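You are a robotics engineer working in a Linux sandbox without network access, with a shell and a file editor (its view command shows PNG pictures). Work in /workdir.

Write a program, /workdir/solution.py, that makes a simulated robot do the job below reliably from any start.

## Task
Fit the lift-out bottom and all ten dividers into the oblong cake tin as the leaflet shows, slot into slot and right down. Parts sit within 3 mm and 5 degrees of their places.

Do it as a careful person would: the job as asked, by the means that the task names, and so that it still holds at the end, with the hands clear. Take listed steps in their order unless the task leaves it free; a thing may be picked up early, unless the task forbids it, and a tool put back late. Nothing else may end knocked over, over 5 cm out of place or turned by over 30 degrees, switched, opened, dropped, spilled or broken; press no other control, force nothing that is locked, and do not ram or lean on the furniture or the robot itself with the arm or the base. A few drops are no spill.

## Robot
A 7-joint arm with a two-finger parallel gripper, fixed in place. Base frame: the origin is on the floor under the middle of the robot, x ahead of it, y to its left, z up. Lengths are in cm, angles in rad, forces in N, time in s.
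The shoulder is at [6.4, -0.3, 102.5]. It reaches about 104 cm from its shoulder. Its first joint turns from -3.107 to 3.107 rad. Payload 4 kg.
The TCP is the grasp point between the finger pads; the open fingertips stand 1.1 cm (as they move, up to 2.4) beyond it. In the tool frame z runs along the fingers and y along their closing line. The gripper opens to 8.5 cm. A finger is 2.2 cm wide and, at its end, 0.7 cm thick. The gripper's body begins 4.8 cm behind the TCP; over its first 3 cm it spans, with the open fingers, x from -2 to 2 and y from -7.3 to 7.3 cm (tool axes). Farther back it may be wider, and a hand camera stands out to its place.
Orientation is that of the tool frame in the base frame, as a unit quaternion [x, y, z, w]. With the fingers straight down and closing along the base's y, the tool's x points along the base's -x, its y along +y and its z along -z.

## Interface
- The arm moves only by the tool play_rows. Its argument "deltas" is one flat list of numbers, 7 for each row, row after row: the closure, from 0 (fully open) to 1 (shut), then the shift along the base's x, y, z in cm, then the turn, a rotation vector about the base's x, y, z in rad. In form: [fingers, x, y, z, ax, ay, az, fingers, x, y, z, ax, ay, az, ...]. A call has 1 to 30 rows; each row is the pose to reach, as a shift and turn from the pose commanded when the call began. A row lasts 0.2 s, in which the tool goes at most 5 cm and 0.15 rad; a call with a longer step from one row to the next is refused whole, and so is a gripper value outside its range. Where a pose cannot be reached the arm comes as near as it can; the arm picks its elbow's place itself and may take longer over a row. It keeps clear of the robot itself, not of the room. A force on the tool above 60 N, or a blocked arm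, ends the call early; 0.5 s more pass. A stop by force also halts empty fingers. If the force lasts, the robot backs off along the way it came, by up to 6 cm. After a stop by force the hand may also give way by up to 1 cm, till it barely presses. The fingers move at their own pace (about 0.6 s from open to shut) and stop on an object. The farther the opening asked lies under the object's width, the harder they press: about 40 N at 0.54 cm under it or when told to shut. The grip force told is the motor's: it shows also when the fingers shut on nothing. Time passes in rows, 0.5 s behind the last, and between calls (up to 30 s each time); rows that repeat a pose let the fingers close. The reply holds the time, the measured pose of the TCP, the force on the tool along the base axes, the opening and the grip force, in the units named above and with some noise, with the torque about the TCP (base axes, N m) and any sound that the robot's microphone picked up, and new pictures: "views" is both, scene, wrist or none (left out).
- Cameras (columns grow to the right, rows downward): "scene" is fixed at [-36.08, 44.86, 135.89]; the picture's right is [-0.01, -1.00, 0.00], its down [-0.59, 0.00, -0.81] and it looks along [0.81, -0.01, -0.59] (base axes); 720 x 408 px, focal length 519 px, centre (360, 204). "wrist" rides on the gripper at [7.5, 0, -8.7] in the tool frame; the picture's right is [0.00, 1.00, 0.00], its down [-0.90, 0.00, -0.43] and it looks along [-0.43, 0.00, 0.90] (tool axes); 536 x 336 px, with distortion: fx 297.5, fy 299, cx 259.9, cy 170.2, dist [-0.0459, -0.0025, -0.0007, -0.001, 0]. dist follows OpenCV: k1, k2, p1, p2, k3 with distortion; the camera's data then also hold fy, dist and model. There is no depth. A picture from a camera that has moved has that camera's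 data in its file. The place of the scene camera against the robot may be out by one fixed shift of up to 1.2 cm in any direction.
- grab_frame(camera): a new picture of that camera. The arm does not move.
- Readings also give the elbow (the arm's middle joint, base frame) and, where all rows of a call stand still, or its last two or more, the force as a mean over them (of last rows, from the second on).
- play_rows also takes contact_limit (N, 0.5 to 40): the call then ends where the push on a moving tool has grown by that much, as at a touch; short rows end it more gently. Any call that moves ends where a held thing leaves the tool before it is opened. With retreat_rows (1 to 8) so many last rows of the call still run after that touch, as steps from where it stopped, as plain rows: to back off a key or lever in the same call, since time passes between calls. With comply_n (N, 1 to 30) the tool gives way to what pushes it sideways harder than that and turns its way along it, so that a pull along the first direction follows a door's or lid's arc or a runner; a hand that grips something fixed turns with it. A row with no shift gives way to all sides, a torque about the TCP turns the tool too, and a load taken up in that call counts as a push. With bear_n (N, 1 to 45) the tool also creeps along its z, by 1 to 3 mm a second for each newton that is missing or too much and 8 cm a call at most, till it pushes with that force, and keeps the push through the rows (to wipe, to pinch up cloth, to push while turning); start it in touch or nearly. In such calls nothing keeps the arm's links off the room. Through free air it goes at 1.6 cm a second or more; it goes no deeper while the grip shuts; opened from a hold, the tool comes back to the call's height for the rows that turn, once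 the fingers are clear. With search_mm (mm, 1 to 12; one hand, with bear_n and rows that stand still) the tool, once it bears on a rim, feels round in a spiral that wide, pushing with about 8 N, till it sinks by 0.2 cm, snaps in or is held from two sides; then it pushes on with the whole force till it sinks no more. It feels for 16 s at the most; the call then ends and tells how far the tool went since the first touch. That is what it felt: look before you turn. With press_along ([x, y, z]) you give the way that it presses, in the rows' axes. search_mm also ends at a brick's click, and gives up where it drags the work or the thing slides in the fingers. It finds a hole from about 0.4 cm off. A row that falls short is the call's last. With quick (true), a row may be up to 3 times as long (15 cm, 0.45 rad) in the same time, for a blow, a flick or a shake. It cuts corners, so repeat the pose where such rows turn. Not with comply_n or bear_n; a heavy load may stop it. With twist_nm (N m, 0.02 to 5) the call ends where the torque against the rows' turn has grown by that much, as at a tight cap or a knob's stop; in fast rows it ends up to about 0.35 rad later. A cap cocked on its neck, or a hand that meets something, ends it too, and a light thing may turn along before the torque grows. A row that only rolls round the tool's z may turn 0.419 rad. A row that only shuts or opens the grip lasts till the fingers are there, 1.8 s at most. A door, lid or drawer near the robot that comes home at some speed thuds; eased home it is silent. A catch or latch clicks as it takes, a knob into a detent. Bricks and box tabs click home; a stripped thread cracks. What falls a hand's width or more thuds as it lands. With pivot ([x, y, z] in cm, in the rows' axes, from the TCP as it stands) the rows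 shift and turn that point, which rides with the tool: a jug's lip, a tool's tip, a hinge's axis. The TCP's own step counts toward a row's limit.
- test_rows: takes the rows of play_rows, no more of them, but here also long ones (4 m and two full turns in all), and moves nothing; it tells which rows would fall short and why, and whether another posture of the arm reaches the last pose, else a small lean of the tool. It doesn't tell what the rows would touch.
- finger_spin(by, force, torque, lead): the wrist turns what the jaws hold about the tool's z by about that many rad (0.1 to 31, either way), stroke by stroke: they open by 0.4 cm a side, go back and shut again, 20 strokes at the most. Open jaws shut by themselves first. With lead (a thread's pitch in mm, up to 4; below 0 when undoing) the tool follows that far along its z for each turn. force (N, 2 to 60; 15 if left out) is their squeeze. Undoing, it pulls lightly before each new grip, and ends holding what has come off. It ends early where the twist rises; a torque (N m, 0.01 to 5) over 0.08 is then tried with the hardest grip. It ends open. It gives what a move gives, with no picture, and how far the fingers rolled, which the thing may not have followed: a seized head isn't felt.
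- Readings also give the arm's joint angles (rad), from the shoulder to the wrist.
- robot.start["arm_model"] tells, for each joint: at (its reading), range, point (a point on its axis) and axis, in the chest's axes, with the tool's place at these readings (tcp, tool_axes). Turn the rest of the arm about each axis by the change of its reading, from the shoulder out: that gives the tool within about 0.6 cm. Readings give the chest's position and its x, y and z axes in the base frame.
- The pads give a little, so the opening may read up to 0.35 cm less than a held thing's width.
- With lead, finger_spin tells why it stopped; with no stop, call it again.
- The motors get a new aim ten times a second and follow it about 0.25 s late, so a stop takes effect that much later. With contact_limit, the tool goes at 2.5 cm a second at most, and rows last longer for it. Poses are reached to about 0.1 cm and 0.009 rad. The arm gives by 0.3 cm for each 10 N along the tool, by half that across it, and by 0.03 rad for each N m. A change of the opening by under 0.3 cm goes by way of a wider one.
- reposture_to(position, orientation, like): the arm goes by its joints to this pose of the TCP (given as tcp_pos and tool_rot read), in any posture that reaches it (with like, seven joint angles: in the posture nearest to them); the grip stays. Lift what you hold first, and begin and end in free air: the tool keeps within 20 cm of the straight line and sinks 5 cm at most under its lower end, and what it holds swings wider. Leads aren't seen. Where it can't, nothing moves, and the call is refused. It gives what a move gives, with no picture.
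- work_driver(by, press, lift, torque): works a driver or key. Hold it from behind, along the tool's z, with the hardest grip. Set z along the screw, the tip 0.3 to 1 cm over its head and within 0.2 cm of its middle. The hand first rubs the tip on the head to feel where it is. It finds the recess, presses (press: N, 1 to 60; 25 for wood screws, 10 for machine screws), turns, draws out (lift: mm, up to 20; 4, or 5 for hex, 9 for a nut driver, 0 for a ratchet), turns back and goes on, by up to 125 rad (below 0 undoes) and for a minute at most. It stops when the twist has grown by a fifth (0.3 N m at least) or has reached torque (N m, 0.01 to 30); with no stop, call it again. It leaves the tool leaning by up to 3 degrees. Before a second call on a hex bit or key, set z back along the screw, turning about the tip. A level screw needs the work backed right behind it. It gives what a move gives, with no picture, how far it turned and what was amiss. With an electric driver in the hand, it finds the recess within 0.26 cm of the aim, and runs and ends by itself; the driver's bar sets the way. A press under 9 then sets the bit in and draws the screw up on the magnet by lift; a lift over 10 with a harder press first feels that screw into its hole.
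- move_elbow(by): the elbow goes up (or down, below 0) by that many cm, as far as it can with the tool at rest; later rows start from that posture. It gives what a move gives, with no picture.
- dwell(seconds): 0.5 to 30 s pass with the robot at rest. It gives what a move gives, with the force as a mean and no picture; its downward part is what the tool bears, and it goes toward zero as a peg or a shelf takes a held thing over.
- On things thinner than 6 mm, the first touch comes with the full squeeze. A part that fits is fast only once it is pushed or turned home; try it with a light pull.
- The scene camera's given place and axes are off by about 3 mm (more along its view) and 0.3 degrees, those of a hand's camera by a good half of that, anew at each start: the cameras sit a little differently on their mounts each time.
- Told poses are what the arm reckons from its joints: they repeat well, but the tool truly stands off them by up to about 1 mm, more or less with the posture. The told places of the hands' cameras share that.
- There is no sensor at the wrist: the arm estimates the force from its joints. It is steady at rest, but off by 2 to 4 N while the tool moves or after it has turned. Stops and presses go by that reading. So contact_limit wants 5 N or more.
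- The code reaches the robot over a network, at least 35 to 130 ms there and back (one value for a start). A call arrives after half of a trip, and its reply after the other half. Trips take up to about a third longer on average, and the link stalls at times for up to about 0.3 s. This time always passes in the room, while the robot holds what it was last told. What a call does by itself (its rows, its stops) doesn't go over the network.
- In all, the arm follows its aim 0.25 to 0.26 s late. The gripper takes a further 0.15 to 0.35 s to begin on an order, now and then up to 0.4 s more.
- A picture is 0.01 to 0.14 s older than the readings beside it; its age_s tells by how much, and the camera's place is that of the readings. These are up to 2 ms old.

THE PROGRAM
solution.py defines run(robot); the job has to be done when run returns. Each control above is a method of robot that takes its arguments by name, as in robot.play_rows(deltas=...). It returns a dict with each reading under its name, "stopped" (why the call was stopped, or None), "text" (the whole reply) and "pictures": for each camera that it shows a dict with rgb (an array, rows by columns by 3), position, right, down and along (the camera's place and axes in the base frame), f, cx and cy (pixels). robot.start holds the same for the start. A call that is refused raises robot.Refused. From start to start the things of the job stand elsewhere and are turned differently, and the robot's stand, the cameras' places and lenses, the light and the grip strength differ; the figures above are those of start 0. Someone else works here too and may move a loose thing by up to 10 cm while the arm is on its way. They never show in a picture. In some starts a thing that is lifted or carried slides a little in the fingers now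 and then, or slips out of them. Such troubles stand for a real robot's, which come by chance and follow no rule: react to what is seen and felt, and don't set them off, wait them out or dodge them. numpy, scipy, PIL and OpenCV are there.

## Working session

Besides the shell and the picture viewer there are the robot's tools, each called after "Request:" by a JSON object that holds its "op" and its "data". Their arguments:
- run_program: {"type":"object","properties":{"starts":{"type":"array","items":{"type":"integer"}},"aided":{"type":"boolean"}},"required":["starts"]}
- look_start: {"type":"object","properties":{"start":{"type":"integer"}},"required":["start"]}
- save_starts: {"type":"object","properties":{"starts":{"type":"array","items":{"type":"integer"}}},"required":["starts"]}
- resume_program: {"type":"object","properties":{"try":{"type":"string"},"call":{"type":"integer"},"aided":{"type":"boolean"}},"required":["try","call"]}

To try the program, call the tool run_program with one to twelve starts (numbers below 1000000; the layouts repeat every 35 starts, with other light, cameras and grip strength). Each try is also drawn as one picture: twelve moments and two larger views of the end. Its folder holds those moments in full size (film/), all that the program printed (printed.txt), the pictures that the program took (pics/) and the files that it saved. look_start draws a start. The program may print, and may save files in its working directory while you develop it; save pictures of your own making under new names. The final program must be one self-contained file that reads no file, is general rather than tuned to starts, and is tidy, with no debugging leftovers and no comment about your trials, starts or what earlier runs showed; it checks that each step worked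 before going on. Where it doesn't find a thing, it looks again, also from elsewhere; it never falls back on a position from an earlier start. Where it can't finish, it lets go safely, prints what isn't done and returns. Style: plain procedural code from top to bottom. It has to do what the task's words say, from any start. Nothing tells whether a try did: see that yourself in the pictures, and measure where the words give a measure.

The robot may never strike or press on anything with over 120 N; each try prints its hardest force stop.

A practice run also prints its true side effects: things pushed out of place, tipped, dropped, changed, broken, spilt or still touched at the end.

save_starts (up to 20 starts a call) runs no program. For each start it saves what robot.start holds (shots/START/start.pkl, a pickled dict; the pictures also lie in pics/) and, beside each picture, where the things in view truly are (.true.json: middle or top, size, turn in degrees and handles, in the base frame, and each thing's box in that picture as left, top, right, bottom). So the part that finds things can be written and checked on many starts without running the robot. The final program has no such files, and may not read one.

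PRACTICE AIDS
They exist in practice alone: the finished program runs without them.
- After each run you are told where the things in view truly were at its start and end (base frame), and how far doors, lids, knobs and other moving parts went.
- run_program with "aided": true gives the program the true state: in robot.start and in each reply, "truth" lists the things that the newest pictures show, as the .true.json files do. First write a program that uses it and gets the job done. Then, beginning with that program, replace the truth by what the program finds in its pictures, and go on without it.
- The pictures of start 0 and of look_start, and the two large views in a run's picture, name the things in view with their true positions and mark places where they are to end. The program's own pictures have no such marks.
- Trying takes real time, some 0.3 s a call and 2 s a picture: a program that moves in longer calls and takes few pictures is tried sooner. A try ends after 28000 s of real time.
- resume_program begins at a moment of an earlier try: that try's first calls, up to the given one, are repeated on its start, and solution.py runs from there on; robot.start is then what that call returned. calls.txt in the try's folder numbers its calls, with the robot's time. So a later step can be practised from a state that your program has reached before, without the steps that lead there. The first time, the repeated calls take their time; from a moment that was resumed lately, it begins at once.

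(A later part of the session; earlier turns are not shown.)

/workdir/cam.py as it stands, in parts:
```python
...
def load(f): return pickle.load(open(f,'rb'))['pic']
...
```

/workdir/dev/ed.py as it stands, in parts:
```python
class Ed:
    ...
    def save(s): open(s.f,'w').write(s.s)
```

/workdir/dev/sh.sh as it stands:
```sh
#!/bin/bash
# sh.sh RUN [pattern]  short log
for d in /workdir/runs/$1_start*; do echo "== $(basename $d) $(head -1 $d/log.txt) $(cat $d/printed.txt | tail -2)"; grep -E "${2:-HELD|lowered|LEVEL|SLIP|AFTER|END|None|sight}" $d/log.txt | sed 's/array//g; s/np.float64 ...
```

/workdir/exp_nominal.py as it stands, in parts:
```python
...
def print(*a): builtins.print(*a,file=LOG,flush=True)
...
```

Request:
{"op": "run_program", "data": {"starts": [0,13,22,6,10,12], "aided": true}}

```text
start 0: the program ran to its end; ended at 548 s after 281 calls; force stops 0; side effects: none; picture: runs/037_start0/film.png
truly, at the start (base frame, cm): lift-out bottom middle [28.6, 44.2, 77.1], turned -45.0 degrees; long divider middle [16.8, 70.2, 76.2], turned 45.0 degrees; long divider middle [19.7, 67.2, 76.2], turned 45.0 degrees; long divider middle [22.7, 64.3, 76.2], turned 45.0 degrees; short divider middle [44.9, 23.0, 76.2], turned -45.0 degrees; short divider middle [48.1, 26.2, 76.2], turned -45.0 degrees; short divider middle [51.3, 29.3, 76.2], turned -45.0 degrees; short divider middle [54.4, 32.5, 76.2], turned -45.0 degrees; short divider middle [57.6, 35.7, 76.2], turned -45.0 degrees; short divider middle [60.8, 38.9, 76.2], turned -45.0 degrees; short divider middle [64.0, 42.1, 76.2], turned -45.0 degrees; divider board middle [37.8, 49.1, 74.3], turned -45.0 degrees; oblong cake tin middle [41.6, 57.1, 76.4], turned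 -45.0 degrees
truly, at the end (base frame, cm): lift-out bottom middle [41.5, 57.0, 77.4], turned -45.0 degrees; long divider middle [41.5, 57.1, 76.7], turned 135.0 degrees; long divider middle [23.2, 38.9, 74.3], turned -46.0 degrees; long divider middle [44.3, 59.9, 76.7], turned 135.0 degrees; short divider middle [44.9, 23.0, 76.2], turned -45.0 degrees; short divider middle [48.1, 26.2, 76.2], turned -45.0 degrees; short divider middle [51.3, 29.3, 76.2], turned -45.0 degrees; short divider middle [54.4, 32.5, 76.2], turned -45.0 degrees; short divider middle [57.6, 35.7, 76.2], turned -45.0 degrees; short divider middle [60.8, 38.9, 76.2], turned -45.0 degrees; short divider middle [64.0, 42.1, 76.2], turned -45.0 degrees; divider board middle [37.8, 49.1, 74.3], turned -45.0 degrees; oblong cake tin middle [41.5, 57.2, 76.4], turned -45.0 degrees
A long divider is out of its rack slot and is put into one.
A long divider is out of its rack slot and is put into one.
A long divider is out of its rack slot and is put into one.
Not finished: no long divider was found on the board. Still to be fitted: 1 x long divider, 7 x short divider.

start 13: the program ran to its end; ended at 251 s after 122 calls; force stops 0; side effects: none; picture: runs/037_start13/film.png
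truly, at the start (base frame, cm): lift-out bottom middle [42.8, 37.1, 77.1], turned -45.0 degrees; long divider middle [30.9, 63.1, 76.2], turned 45.0 degrees; long divider middle [33.9, 60.2, 76.2], turned 45.0 degrees; long divider middle [36.8, 57.2, 76.2], turned 45.0 degrees; short divider middle [59.0, 15.9, 76.2], turned -45.0 degrees; short divider middle [62.2, 19.1, 76.2], turned -45.0 degrees; short divider middle [65.4, 22.3, 76.2], turned -45.0 degrees; short divider middle [68.6, 25.5, 76.2], turned -45.0 degrees; short divider middle [71.8, 28.6, 76.2], turned -45.0 degrees; short divider middle [75.0, 31.8, 76.2], turned -45.0 degrees; short divider middle [78.1, 35.0, 76.2], turned -45.0 degrees
truly, at the end (base frame, cm): lift-out bottom middle [55.8, 50.0, 77.4], turned -45.0 degrees; long divider middle [55.8, 50.1, 76.7], turned 135.0 degrees; long divider middle [30.3, 58.5, 75.7], turned -135.0 degrees; long divider middle [58.5, 52.9, 76.7], turned 135.0 degrees; short divider middle [59.0, 15.9, 76.2], turned -45.0 degrees; short divider middle [62.2, 19.1, 76.2], turned -45.0 degrees; short divider middle [65.4, 22.3, 76.2], turned -45.0 degrees; short divider middle [68.6, 25.5, 76.2], turned -45.0 degrees; short divider middle [71.8, 28.6, 76.2], turned -45.0 degrees; short divider middle [75.0, 31.8, 76.2], turned -45.0 degrees; short divider middle [78.1, 35.0, 76.2], turned -45.0 degrees; green t-shirt middle [17.4, 72.5, 76.0], its own corners (two of the hem, then the upper outer ends) [[15.7, 77.2, 73.6], [16.9, 71.1, 76.1], [17.4, 85.1, 73.6], [9.4, 68.8, 73.5]], the middle of its top edge [30.0, 73.8, 73.7], 20% lying open; wash tray middle [26.3, 81.5, 75.5], turned -45.0 degrees; oblong cake tin middle [55.7, 50.1, 76.4],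 turned -45.0 degrees; divider board middle [52.0, 42.1, 74.3], turned -45.0 degrees; orange t-shirt middle [35.2, 90.4, 76.0], its own corners (two of the hem, then the upper outer ends) [[36.9, 85.7, 73.6], [35.7, 91.8, 76.1], [35.2, 77.8, 73.6], [43.2, 94.1, 73.5]], the middle of its top edge [22.7, 89.2, 73.7], 20% lying open
A long divider is out of its rack slot and is put into one.
A part has slipped out of the fingers.
A long divider is out of its rack slot and is put into one.
Not finished: the arm did not get where it should (None). Still to be fitted: 1 x long divider, 7 x short divider.

start 22: the program ran to its end; ended at 311 s after 155 calls; force stops 0; side effects: none; picture: runs/037_start22/film.png
truly, at the start (base frame, cm): lift-out bottom middle [28.6, 37.1, 77.1], turned -45.0 degrees; long divider middle [16.8, 63.1, 76.2], turned 45.0 degrees; long divider middle [19.7, 60.2, 76.2], turned 45.0 degrees; long divider middle [22.7, 57.2, 76.2], turned 45.0 degrees; short divider middle [44.9, 15.9, 76.2], turned -45.0 degrees; short divider middle [48.1, 19.1, 76.2], turned -45.0 degrees; short divider middle [51.3, 22.3, 76.2], turned -45.0 degrees; short divider middle [54.4, 25.5, 76.2], turned -45.0 degrees; short divider middle [57.6, 28.6, 76.2], turned -45.0 degrees; short divider middle [60.8, 31.8, 76.2], turned -45.0 degrees; short divider middle [64.0, 35.0, 76.2], turned -45.0 degrees; folded maroon t-shirt middle [71.2, 11.4, 76.1], turned -44.0 degrees; folded grey t-shirt middle [71.5, 12.4, 74.0], turned -46.0 degrees
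truly, at the end (base frame, cm): lift-out bottom middle [41.7, 49.9, 77.4], turned -45.0 degrees; long divider middle [41.7, 49.9, 76.7], turned 135.0 degrees; long divider middle [16.3, 58.5, 75.7], turned -135.0 degrees; long divider middle [44.5, 52.7, 76.7], turned 135.0 degrees; short divider middle [44.9, 15.9, 76.2], turned -45.0 degrees; short divider middle [48.1, 19.1, 76.2], turned -45.0 degrees; short divider middle [51.3, 22.3, 76.2], turned -45.0 degrees; short divider middle [54.4, 25.5, 76.2], turned -45.0 degrees; short divider middle [57.6, 28.6, 76.2], turned -45.0 degrees; short divider middle [60.8, 31.8, 76.2], turned -45.0 degrees; green t-shirt middle [3.3, 72.5, 76.0], its own corners (two of the hem, then the upper outer ends) [[1.6, 77.2, 73.6], [2.8, 71.1, 76.1], [3.3, 85.1, 73.6], [-4.7, 68.8, 73.5]], the middle of its top edge [15.8, 73.8, 73.7], 20% lying open; oblong cake tin middle [41.6, 50.0, 76.4], turned -45.0 degrees; wash tray middle [12.2, 81.5, 75.5], turned -45.0 degrees; divider board middle [37.8, 42.1, 74.3], turned -45.0 degrees; orange t-shirt middle [21.0, 90.4, 76.0], its own corners (two of the hem, then the upper outer ends) [[22.8, 85.7, 73.6], [21.5, 91.8, 76.1], [21.0, 77.8, 73.6], [29.1, 94.1, 73.5]], the middle of its top edge [8.5, 89.2, 73.7], 20% lying open; leaflet middle [58.8, 67.8, 86.3], turned -55.0 degrees
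A long divider is out of its rack slot and is put into one.
A long divider is out of its rack slot and is put into one.
Not finished: the arm did not get where it should (None). Still to be fitted: 1 x long divider, 7 x short divider.

start 6: the program ran to its end; ended at 352 s after 181 calls; force stops 0; side effects: none; picture: runs/037_start6/film.png
truly, at the start (base frame, cm): lift-out bottom middle [39.2, 26.5, 77.1], turned -45.0 degrees; long divider middle [27.4, 52.5, 76.2], turned 45.0 degrees; long divider middle [30.3, 49.6, 76.2], turned 45.0 degrees; long divider middle [33.3, 46.6, 76.2], turned 45.0 degrees; short divider middle [55.5, 5.3, 76.2], turned -45.0 degrees; short divider middle [58.7, 8.5, 76.2], turned -45.0 degrees; short divider middle [61.9, 11.7, 76.2], turned -45.0 degrees; short divider middle [65.1, 14.8, 76.2], turned -45.0 degrees; short divider middle [68.2, 18.0, 76.2], turned -45.0 degrees; short divider middle [71.4, 21.2, 76.2], turned -45.0 degrees; short divider middle [74.6, 24.4, 76.2], turned -45.0 degrees; divider board middle [48.4, 31.5, 74.3], turned -45.0 degrees; oblong cake tin middle [52.2, 39.5, 76.4], turned -45.0 degrees
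truly, at the end (base frame, cm): lift-out bottom middle [52.3, 39.3, 77.4], turned -45.0 degrees; long divider middle [38.9, 26.0, 76.2], turned 136.0 degrees; long divider middle [52.3, 39.4, 76.7], turned 135.0 degrees; long divider middle [55.0, 42.2, 76.7], turned 135.0 degrees; short divider middle [55.5, 5.3, 76.2], turned -45.0 degrees; short divider middle [58.7, 8.5, 76.2], turned -45.0 degrees; short divider middle [61.9, 11.7, 76.2], turned -45.0 degrees; short divider middle [65.1, 14.8, 76.2], turned -45.0 degrees; short divider middle [68.2, 18.0, 76.2], turned -45.0 degrees; short divider middle [71.4, 21.2, 76.2], turned -45.0 degrees; short divider middle [74.6, 24.4, 76.2], turned -45.0 degrees; divider board middle [48.4, 31.5, 74.3], turned -45.0 degrees; oblong cake tin middle [52.2, 39.4, 76.4], turned -45.0 degrees; leaflet middle [66.5, 56.4, 86.3], turned -47.0 degrees
A long divider is out of its rack slot and is put into one.
A long divider is out of its rack slot and is put into one.
A long divider is out of its rack slot and is put into one.
Not finished: no long divider was found on the board. Still to be fitted: 1 x long divider, 7 x short divider.

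start 10: the program ran to its end; ended at 259 s after 129 calls; force stops 0; side effects: none; picture: runs/037_start10/film.png
truly, at the start (base frame, cm): lift-out bottom middle [32.2, 33.6, 77.1], turned -45.0 degrees; long divider middle [20.3, 59.6, 76.2], turned 45.0 degrees; long divider middle [23.3, 56.6, 76.2], turned 45.0 degrees; long divider middle [26.2, 53.7, 76.2], turned 45.0 degrees; short divider middle [48.4, 12.4, 76.2], turned -45.0 degrees; short divider middle [51.6, 15.6, 76.2], turned -45.0 degrees; short divider middle [54.8, 18.7, 76.2], turned -45.0 degrees; short divider middle [58.0, 21.9, 76.2], turned -45.0 degrees; short divider middle [61.2, 25.1, 76.2], turned -45.0 degrees; short divider middle [64.3, 28.3, 76.2], turned -45.0 degrees; short divider middle [67.5, 31.5, 76.2], turned -45.0 degrees; divider board middle [41.4, 38.5, 74.3], turned -45.0 degrees
truly, at the end (base frame, cm): lift-out bottom middle [45.2, 46.4, 77.4], turned -45.0 degrees; long divider middle [19.6, 54.6, 75.7], turned -135.0 degrees; long divider middle [45.2, 46.4, 76.7], turned 135.0 degrees; long divider middle [48.0, 49.2, 76.7], turned 135.0 degrees; short divider middle [61.2, 25.1, 76.2], turned -45.0 degrees; short divider middle [64.3, 28.3, 76.2], turned -45.0 degrees; short divider middle [67.5, 31.5, 76.2], turned -45.0 degrees; green t-shirt middle [6.8, 69.0, 76.0], its own corners (two of the hem, then the upper outer ends) [[5.1, 73.7, 73.6], [6.3, 67.6, 76.1], [6.8, 81.6, 73.6], [-1.2, 65.3, 73.5]], the middle of its top edge [19.4, 70.2, 73.7], 20% lying open; oblong cake tin middle [45.1, 46.4, 76.4], turned -45.0 degrees; wash tray middle [15.7, 77.9, 75.5], turned -45.0 degrees; divider board middle [41.4, 38.5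, 74.3], turned -45.0 degrees; orange t-shirt middle [24.6, 86.8, 76.0], its own corners (two of the hem, then the upper outer ends) [[26.3, 82.2, 73.6], [25.1, 88.3, 76.1], [24.6, 74.2, 73.6], [32.6, 90.6, 73.5]], the middle of its top edge [12.0, 85.6, 73.7], 20% lying open; leaflet middle [61.0, 66.4, 86.3], turned -53.0 degrees
A long divider is out of its rack slot and is put into one.
A long divider is out of its rack slot and is put into one.
Not finished: the arm did not get where it should (None). Still to be fitted: 1 x long divider, 7 x short divider.

start 12: the program ran to its end; ended at 2382 s after 1135 calls; force stops 0; side effects: none; picture: runs/037_start12/film.png
truly, at the start (base frame, cm): lift-out bottom middle [39.2, 40.7, 77.1], turned -45.0 degrees; long divider middle [27.4, 66.7, 76.2], turned 45.0 degrees; long divider middle [30.3, 63.7, 76.2], turned 45.0 degrees; long divider middle [33.3, 60.7, 76.2], turned 45.0 degrees; short divider middle [55.5, 19.4, 76.2], turned -45.0 degrees; short divider middle [58.7, 22.6, 76.2], turned -45.0 degrees; short divider middle [61.9, 25.8, 76.2], turned -45.0 degrees; short divider middle [65.1, 29.0, 76.2], turned -45.0 degrees; short divider middle [68.2, 32.2, 76.2], turned -45.0 degrees; short divider middle [71.4, 35.4, 76.2], turned -45.0 degrees; short divider middle [74.6, 38.5, 76.2], turned -45.0 degrees
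truly, at the end (base frame, cm): lift-out bottom middle [52.3, 53.8, 77.4], turned -45.0 degrees; long divider middle [34.9, 68.0, 77.4], turned 45.0 degrees; long divider middle [55.1, 56.6, 76.7], turned 135.0 degrees; long divider middle [30.4, 63.8, 76.2], turned 45.0 degrees; short divider middle [61.9, 25.8, 76.2], turned -45.0 degrees; short divider middle [65.1, 29.0, 76.2], turned -45.0 degrees; short divider middle [68.2, 32.2, 76.2], turned -45.0 degrees; short divider middle [71.4, 35.4, 76.2], turned -45.0 degrees; short divider middle [74.6, 38.6, 76.2], turned -45.0 degrees; green t-shirt middle [13.9, 76.1, 76.0], its own corners (two of the hem, then the upper outer ends) [[12.2, 80.7, 73.6], [13.4, 74.7, 76.1], [13.9, 88.7, 73.6], [5.9, 72.4, 73.5]], the middle of its top edge [26.4, 77.3, 73.7], 20% lying open; wash tray middle [22.8, 85.0, 75.5], turned -45.0 degrees; oblong cake tin middle [52.2, 53.7, 76.4], turned -45.0 degrees; divider board middle [48.4, 45.6, 74.3], turned -45.0 degrees; orange t-shirt middle [31.7, 93.9, 76.0], its own corners (two of the hem, then the upper outer ends) [[33.4, 89.2, 73.6], [32.2, 95.3, 76.1], [31.6, 81.3, 73.6], [39.7, 97.6, 73.5]], the middle of its top edge [19.1, 92.7, 73.7], 20% lying open
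stopped 1.7 cm over its seat and is lifted out again.
A long divider stopped 1.7 cm over its seat and is lifted out again.
A long divider stopped 1.7 cm over its seat and is lifted out again.
A long divider stopped 2.0 cm over its seat and is lifted out again.
A long divider stopped 2.0 cm over its seat and is lifted out again.
A long divider stopped 1.7 cm over its seat and is lifted out again.
A long divider stopped 1.7 cm over its seat and is lifted out again.
A long divider stopped 1.7 cm over its seat and is lifted out again.
A long divider stopped 1.7 cm over its seat and is lifted out again.
A long divider is out of its rack slot and is put into one.
A long divider stopped 1.9 cm over its seat and is lifted out again.
A long divider stopped 2.0 cm over its seat and is lifted out again.
A long divider stopped 2.3 cm over its seat and is lifted out again.
A long divider stopped 2.6 cm over its seat and is lifted out again.
A long divider stopped 2.4 cm over its seat and is lifted out again.
A long divider stopped 2.4 cm over its seat and is lifted out again.
A long divider stopped 2.0 cm over its seat and is lifted out again.
A long divider stopped 2.5 cm over its seat and is lifted out again.
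A long divider stopped 2.5 cm over its seat and is lifted out again.
A long divider stopped 2.4 cm over its seat and is lifted out again.
A long divider stopped 2.5 cm over its seat and is lifted out again.
A long divider stopped 2.4 cm over its seat and is lifted out again.
A long divider stopped 2.0 cm over its seat and is lifted out again.
A long divider stopped 2.5 cm over its seat and is lifted out again.
A long divider stopped 2.5 cm over its seat and is lifted out again.
A long divider stopped 2.5 cm over its seat and is lifted out again.
A long divider stopped 2.5 cm over its seat and is lifted out again.
A long divider stopped 2.5 cm over its seat and is lifted out again.
A long divider is out of its rack slot and is put into one.
A long divider stopped 1.7 cm over its seat and is lifted out again.
A long divider stopped 1.7 cm over its seat and is lifted out again.
A long divider stopped 2.7 cm over its seat and is lifted out again.
A long divider stopped 1.6 cm over its seat and is lifted out again.
A long divider stopped 1.6 cm over its seat and is lifted out again.
A long divider stopped 1.7 cm over its seat and is lifted out again.
Not finished: a long divider did not go down into its slots. Still to be fitted: 2 x long divider, 7 x short divider.
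```

```bash
cd /workdir && dev/sh.sh 037 'DROP|LIES|READY|FALLEN|GRIP|SCOOP|GIVEUP|SLIP|AFTER|PUTBACK' | grep -v 'out of its' | cut -c1-150 | head -90; grep -B3 GIVEUP runs/037_start13/log.txt | cut -c1-150;  grep -E 'take|locate 64|lowered|sight' runs/037_start12/log.txt | head -16 | cut -c1-150
```

```text
Not finished: no long divider was found on the board. Still to be fitted: 1 x long divider, 7 x short divider.
DROP lo [-25.70  -0.00] side 1 h 2.9 -> [(([-29.90,   0.02,  76.20]), 0, 5), (([-27.64,   0.02,  75.70]), 0, 90)] call 58
 LIES [(([-27.64,   0.02,  75.70]), 0, 90)] call 87
   FALLEN [-27.73  -0.10] 180 [1.0, 0.4, 0.95] true [(([-27.64,   0.02,  75.70]), 0, 90)] call 91
   GRIP 4.0 True op 3.98 z 2.23
   FALLEN [-27.09  -3.82] 0 [1.0, 0.93, 0.38] true [(([-27.00,  -3.73,  75.70]), 0, 90)] call 105
   GRIP 0.2 False op 3.47 z 5.10
   SCOOP False
   FALLEN [-29.32  -3.43] -7 [0.58, 0.98, 0.94, 0.39] true [(([-29.26,  -3.45,  75.70]), -6, 90)] call 117
   GRIP 4.0 True op 3.98 z 2.22
   FALLEN [-27.09  -3.98] 1 [0.96, 0.93, 0.39] true [(([-27.00,  -3.87,  75.70]), 1, 90)] call 131
   SCOOP True
  PUTBACK call 142
 READY call 143
DROP lo [-25.70   0.00] side -1 h 6.1 -> [(([-22.83,   0.16,  75.70]), 0, 90)] call 153
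 LIES [(([-22.83,   0.16,  75.70]), 0, 90)] call 161
   FALLEN [-22.93   0.13] -0 [1.0, 0.95, 0.39] true [(([-22.83,   0.16,  75.70]), 0, 90)] call 165
   GRIP 4.0 True op 3.98 z 2.20
   FALLEN [-27.09  -3.82] 0 [1.0, 0.94, 0.38] true [(([-27.00,  -3.73,  75.70]), 0, 90)] call 179
   GRIP 0.2 False op 3.39 z 5.10
   SCOOP False
   FALLEN [-29.46  -3.66] -7 [0.6, 1.0, 0.95, 0.39] true [(([-29.34,  -3.52,  75.70]), -7, 90)] call 191
   GRIP 4.0 True op 3.98 z 2.20
   FALLEN [-27.13  -3.46] -0 [0.97, 0.94, 0.39] true [(([-27.00,  -3.45,  75.70]), 0, 90)] call 205
   SCOOP True
  PUTBACK call 222
 READY call 223
DROP lo [ -3.10 -10.00] side 1 h 3.4 -> [(([ -3.17, -12.71,  74.30]), 0, 90)] call 233
 LIES [(([ -3.17, -12.71,  74.30]), 0, 90)] call 241
   FALLEN [ -3.26 -12.69] -90 [0.38, 0.62, 0.22, 0.24, 0.32, 0.99, 0.94, 0.39] true [(([ -3.17, -12.71,  74.30]), 0, 90)] call 249
   GRIP 4.0 False op 6.01 z 2.21
   FALLEN [ -3.15 -14.85] -90 [0.4, 0.62, 0.22, 0.26, 0.3, 0.99, 0.94, 0.4] true [(([ -3.10, -14.90,  74.30]), 0, 90)] call 265
   GRIP 4.0 False op 5.97 z 2.22
   GIVEUP [0.32, 0.6, 0.2, 0.23, 0.33, 0.7, 0.4, 0.32] call 279
Not finished: the arm did not get where it should (None). Still to be fitted: 1 x long divider, 7 x short divider.
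DROP lo [-21.30  -0.20] side -1 h 5.0 -> [(([-20.81,   0.35,  77.60]), 0, 0)] call 41
  PUTBACK call 51
 READY call 93
DROP lo [-21.20  -0.20] side 1 h 3.2 -> [(([-24.13,  -0.00,  75.70]), 0, 90)] call 103
 LIES [(([-24.13,  -0.00,  75.70]), 0, 90)] call 111
   FALLEN [-24.05  -0.10] 180 [1.0, 0.39, 0.95] true [(([-24.13,  -0.00,  75.70]), 0, 90)] call 115
   GRIP 4.0 True op 3.96 z 2.30
   GIVEUP None call 127
== 037_start12 STAND 2 66.5 A long divider stopped 1.7 cm over its seat and is lifted out again.
Not finished: a long divider did not go down into its slots. Still to be fitted: 2 x long divider, 7 x short divider.
   GRIP 0.2 False op 1.68 z 3.97
DROP lo [-21.40  -0.20] side -1 h 5.2 -> [(([-19.32,  -0.10,  75.70]), 2, 95)] call 60
  PUTBACK call 153
  PUTBACK call 167
  PUTBACK call 255
  PUTBACK call 352
  PUTBACK call 535
  PUTBACK call 630
  PUTBACK call 729
  PUTBACK call 744
  PUTBACK call 825
  PUTBACK call 918
  PUTBACK call 1008
 LIES [(([-27.03,   2.37,  75.70]), 0, 90), (([-19.54,   0.11,  75.70]), 0, 95)] call 1016
   FALLEN [-19.56   0.11] -0 [0.96, 0.93, 0.39] true [(([-27.03,   2.37,  75.70]), 0, 90), (([-19.54,   0.11,  75.70]), 0, 95)] call 1020
   GRIP 4.0 True op 3.95 z 2.20
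   FALLEN [-26.87  -4.02] 0 [0.89, 0.78, 0.34] true [(([-27.10,   2.44,  75.70]), 0, 90), (([-26.89,  -3.85,  75.90]), 0, 90)] call 1034
   SCOOP True
  PUTBACK call 1052
  PUTBACK call 1133
   GIVEUP None call 1133
Not finished: the arm did not get where it should (None). Still to be fitted: 1 x long divider, 7 x short divider.
DROP lo [-25.60   0.10] side -1 h 6.3 -> [(([-25.17,  -0.10,  77.60]), 0, 0)] call 64
SLIP call 72 t 154.5 since grip 3.7 tcp [-25.60   0.10  87.58] None
   AFTER [('lo', ([-27.65,   0.39,  75.70]), 45.0, 90)]
 LIES [(([-27.65,   0.39,  75.70]), 0, 90)] call 104
   FALLEN [-27.53   0.35] 180 [1.0, 0.39, 0.95] true [(([-27.65,   0.39,  75.70]), 0, 90)] call 108
   GRIP 4.0 True op 3.96 z 2.22
   GIVEUP None call 120
Not finished: the arm did not get where it should (None). Still to be fitted: 1 x long divider, 7 x short divider.
DROP lo [-25.70   0.10] side 1 h 3.0 -> [(([-23.87,   0.07,  75.70]), 0, 90)] call 60
 LIES [(([-23.87,   0.07,  75.70]), 0, 90)] call 89
   FALLEN [-23.95   0.09] 0 [0.98, 0.95, 0.39] true [(([-23.87,   0.07,  75.70]), 0, 90)] call 93
   GRIP 4.0 True op 3.96 z 2.26
   FALLEN [-26.81  -3.64] 0 [1.0, 0.95, 0.4] true [(([-26.77,  -3.82,  75.70]), 0, 90)] call 107
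   SCOOP True
  PUTBACK call 118
 READY call 119
DROP lo [-25.60  -0.00] side 1 h 4.6 -> [(([-28.32,  -0.00,  75.70]), 0, 90)] call 129
 LIES [(([-28.32,  -0.00,  75.70]), 0, 90)] call 137
   FALLEN [-28.43   0.07] 180 [1.0, 0.4, 0.95] true [(([-28.32,  -0.00,  75.70]), 0, 90)] call 141
   GRIP 4.0 True op 3.96 z 2.26
   GIVEUP None call 153
Not finished: no long divider was found on the board. Still to be fitted: 1 x long divider, 7 x short divider.
DROP lo [-25.60  -0.10] side -1 h 5.6 -> [(([-25.15,  -0.07,  77.60]), 0, 0)] call 69
    . 118 246.9 [-26.92  -0.93  79.70] e [-0.01  0.04  0.02] [1 0 1] F [-2  2 -1] op 4.96 
    . 119 249.7 [-25.46   0.27  83.95] e [ -4.35  -3.67 -13.11] [  -19    62 -2382] F [ 0 -2 -1] op 8.52 
    . 120 250.6 [-25.47   0.24  83.90] e [ -4.37  -3.70 -13.16] [  -18    59 -2382] F [-1 -2 -1] op 8.52 
   GIVEUP None call 120
  take [ 10.82 -10.15  79.97  -0.01] None call 16 ff 0.0
  take [13.99 -9.71 79.97  0.36] [-0.03  0.02  0.00] call 23 ff 37.7
  take [ 10.78 -10.08  79.97  -0.04] [ 0.00 -0.01  0.00] call 31 ff 36.8
  bottom lowered True call 43
  locate 64 [-21.37  -0.16  78.17  -0.04] score 0.82 agree 1.00
  take [-21.37  -0.16  78.17  -0.04] [-0.01 -0.05 -0.01] call 53 ff 36.8
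  locate 64 None score 0.30 agree 0.34
  locate 64 None score 0.30 agree 0.34
  locate 64 [-25.57  -0.14  78.17  -0.04] score 0.82 agree 1.00
  take [-25.57  -0.14  78.17  -0.04] [-0.02  0.06  0.00] call 66 ff 37.2
  sight tin [0.12 0.00] bottom [0.08 0.04] hold [-0.46 -0.19] b 0.07
  lowered 1.07 call 76
  sight tin [-0.01  0.00] bottom [-0.05 -0.16] hold [-0.25  0.02] b 0.07
  lowered 1.94 call 88
  sight tin [-0.03 -0.00] bottom [-0.07 -0.25] hold [-0.10 -0.02] b 0.08
  lowered 1.76 call 101
```

```bash
cd /workdir
sed -n '/take \[-25.57/,/lowered 1.94/p' runs/037_start12/log.txt | cut -c1-150; python3 - <<'EOF'
import glob,json,numpy as np
from PIL import Image
B=np.array([[1,1],[-1,1]])/2**.5; o=B@[2,66.5]
fs=[]
for f in sorted(glob.glob('runs/037_start12/pics/0*_wrist.json')):
    j=json.load(open(f)); p=np.array(j['position']); u=(p[:2]-o)@B
    if abs(u[0]+18.8)<1 and p[2]<97 and u[1]>3: fs.append(f[:-4]+'png')
print(fs[:4])
im=Image.new('RGB',(1072,672))
im.paste(Image.open(fs[0]).resize((1072,672),Image.LANCZOS),(0,0)); im.save('dev/m.png')
EOF
```

```text
  take [-25.57  -0.14  78.17  -0.04] [-0.02  0.06  0.00] call 66 ff 37.2
    . 67 149.4 [-25.54  -0.17  80.48] e [ 0.04 -0.00 -0.03] [-3  1 -1] F [ 0 -1 -1] op 0.21 
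    . 68 151.3 [-25.57  -0.17  86.52] e [ 0.01 -0.00  0.01] [-3  1  1] F [0 0 0] op 0.21 
    . 69 154.9 [-11.16  11.85  86.52] e [ 0.02 -0.03  0.02] [8 5 4] F [3 2 0] op 0.21 
  locate 12 [-10.72  12.08  86.20   0.26] score 0.92 agree 1.00
  locate 14 [-2.89  8.20 78.57  0.09] score 1.00 agree 1.00
  locate 24 [-2.81  8.19 80.27  0.02] score 0.77 agree 0.87
  sight tin [0.12 0.00] bottom [0.08 0.04] hold [-0.46 -0.19] b 0.07
    . 70 156.3 [-3.33 11.85 86.16] e [-0.04  0.06  0.07] [-2  3 -2] F [ 0  1 -1] op 0.21 
    . 71 157.5 [-3.30 11.78 86.04] e [-0.01 -0.01 -0.05] [ 1 -4 -2] F [1 0 0] op 0.21 
    . 72 160.1 [-3.32 11.76 83.48] e [-0.02 -0.05 -0.01] [ 6 -2 -3] F [-1 -1  0] op 0.21 
    . 73 162.9 [-3.29 11.79 81.08] e [ 0.01 -0.03  0.13] [-3  7 -3] F [1 1 2] op 0.21 
    . 74 164.2 [-3.32 11.81 80.66] e [ 0.05 -0.03  0.00] [-4  1  0] F [3 1 1] op 0.21 
    . 75 165.5 [-3.33 11.75 80.19] e [-0.02 -0.09  0.04] [-4  0 -3] F [1 0 0] op 0.21 
    . 76 167.1 [-3.36 11.71 80.07] e [-0.11 -0.13  1.22] [-1 -9 -6] F [0 1 0] op 0.21 stopped in row 5: the force on the tool changed by
  lowered 1.07 call 76
    . 77 169.9 [-3.18 11.88 87.57] e [0.07 0.10 0.08] [ 3 10  1] F [0 1 1] op 0.21 
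    . 78 172.3 [ -3.41 -10.34  87.50] e [ 0.00 -0.05 -0.01] [-2  3  8] F [-1  2  0] op 0.21 
    . 79 173.8 [ -3.39 -10.27  81.97] e [ 0.03  0.02 -0.04] [-3  0 -1] F [-1  2 -1] op 0.21 
    . 80 177.4 [ -3.41 -10.24  78.56] e [0.00 0.05 1.55] [  2 -11  -1] F [ 1 -1  3] op 0.21 stopped in row 15: the force on the tool changed b
    . 81 179.6 [ -3.37 -10.29  87.61] e [0.05 0.01 0.05] [ 2 11 -1] F [ 1 -1  1] op 0.21 
  LEVELLED dz 0.05 call 81
    . 82 182.4 [-11.70  11.71  86.47] e [-0.07  0.00 -0.06] [-8  6 -2] F [-1 -1  1] op 0.21 
  locate 12 [-11.02  11.92  86.10  -0.10] score 0.71 agree 0.75
  locate 14 [-3.02  8.20 78.57  0.09] score 0.94 agree 0.93
  locate 24 [-2.95  7.99 80.27  0.02] score 0.79 agree 0.87
  sight tin [-0.01  0.00] bottom [-0.05 -0.16] hold [-0.25  0.02] b 0.07
    . 83 183.9 [-3.66 11.60 86.15] e [ 0.01 -0.01  0.02] [2 3 5] F [-1 -2  0] op 0.21 
    . 84 186.5 [-3.66 11.63 83.49] e [ 0.01 -0.00 -0.05] [0 0 3] F [1 1 0] op 0.21 
    . 85 189.2 [-3.71 11.61 81.05] e [-0.04 -0.04  0.06] [ 3  7 -4] F [0 0 2] op 0.21 
    . 86 190.2 [-3.67 11.62 81.00] e [ 0.07 -0.03  0.30] [  5 -10  -4] F [0 1 4] op 0.21 
    . 87 191.4 [-3.61 11.64 80.98] e [ 0.07 -0.02  0.78] [ 10 -11  -6] F [ 1 -1 10] op 0.21 
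    . 88 192.9 [-3.61 11.58 80.99] e [ 0.02 -0.08  2.09] [ 7 -8 -8] F [1 0 2] op 0.21 stopped in row 4: the force on the tool changed by
  lowered 1.94 call 88
['runs/037_start12/pics/090_wrist.png']
```

View /workdir/dev/m.png

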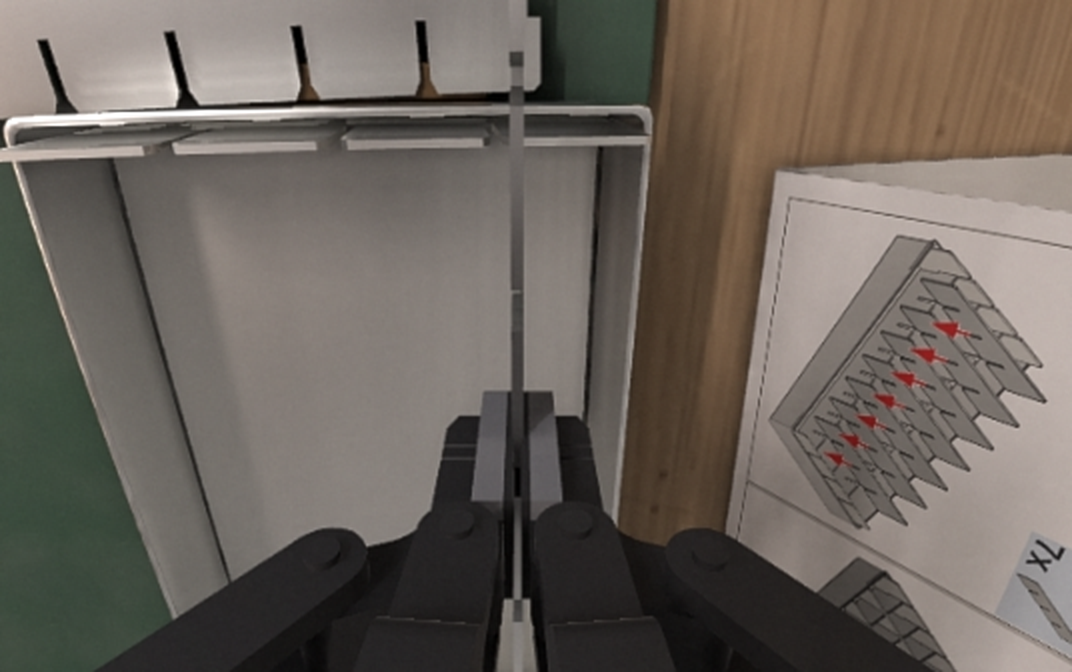

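```bash
cd /workdir; ls; ls dev; wc -l core.py dev/core_v5.py
```

```text
__pycache__
cam.py
core.py
dev
exp_nominal.py
explib.py
mont.py
pics
runs
shots
solution.py
start0
tmp
coarse.py
coarse2.py
collect.py
core_v1.py
core_v2.py
core_v3.py
core_v4.py
core_v5.py
e1.py
e2.py
e3.py
e4.py
e5.py
e6.py
e7.py
ed.py
edit10.py
edit11.py
edit3.py
edit4.py
edit5.py
edit6.py
edit7.py
edit8.py
edit9.py
ev1.py
ev2.py
exp_head.py
harness.py
m.png
mk.sh
mouth.py
pinch_ev.py
sh.sh
sight_ev.py
stands.py
stat.py
vis.py
zoom1.py
zoom2.py
  881 core.py
  761 dev/core_v5.py
 1642 total
```

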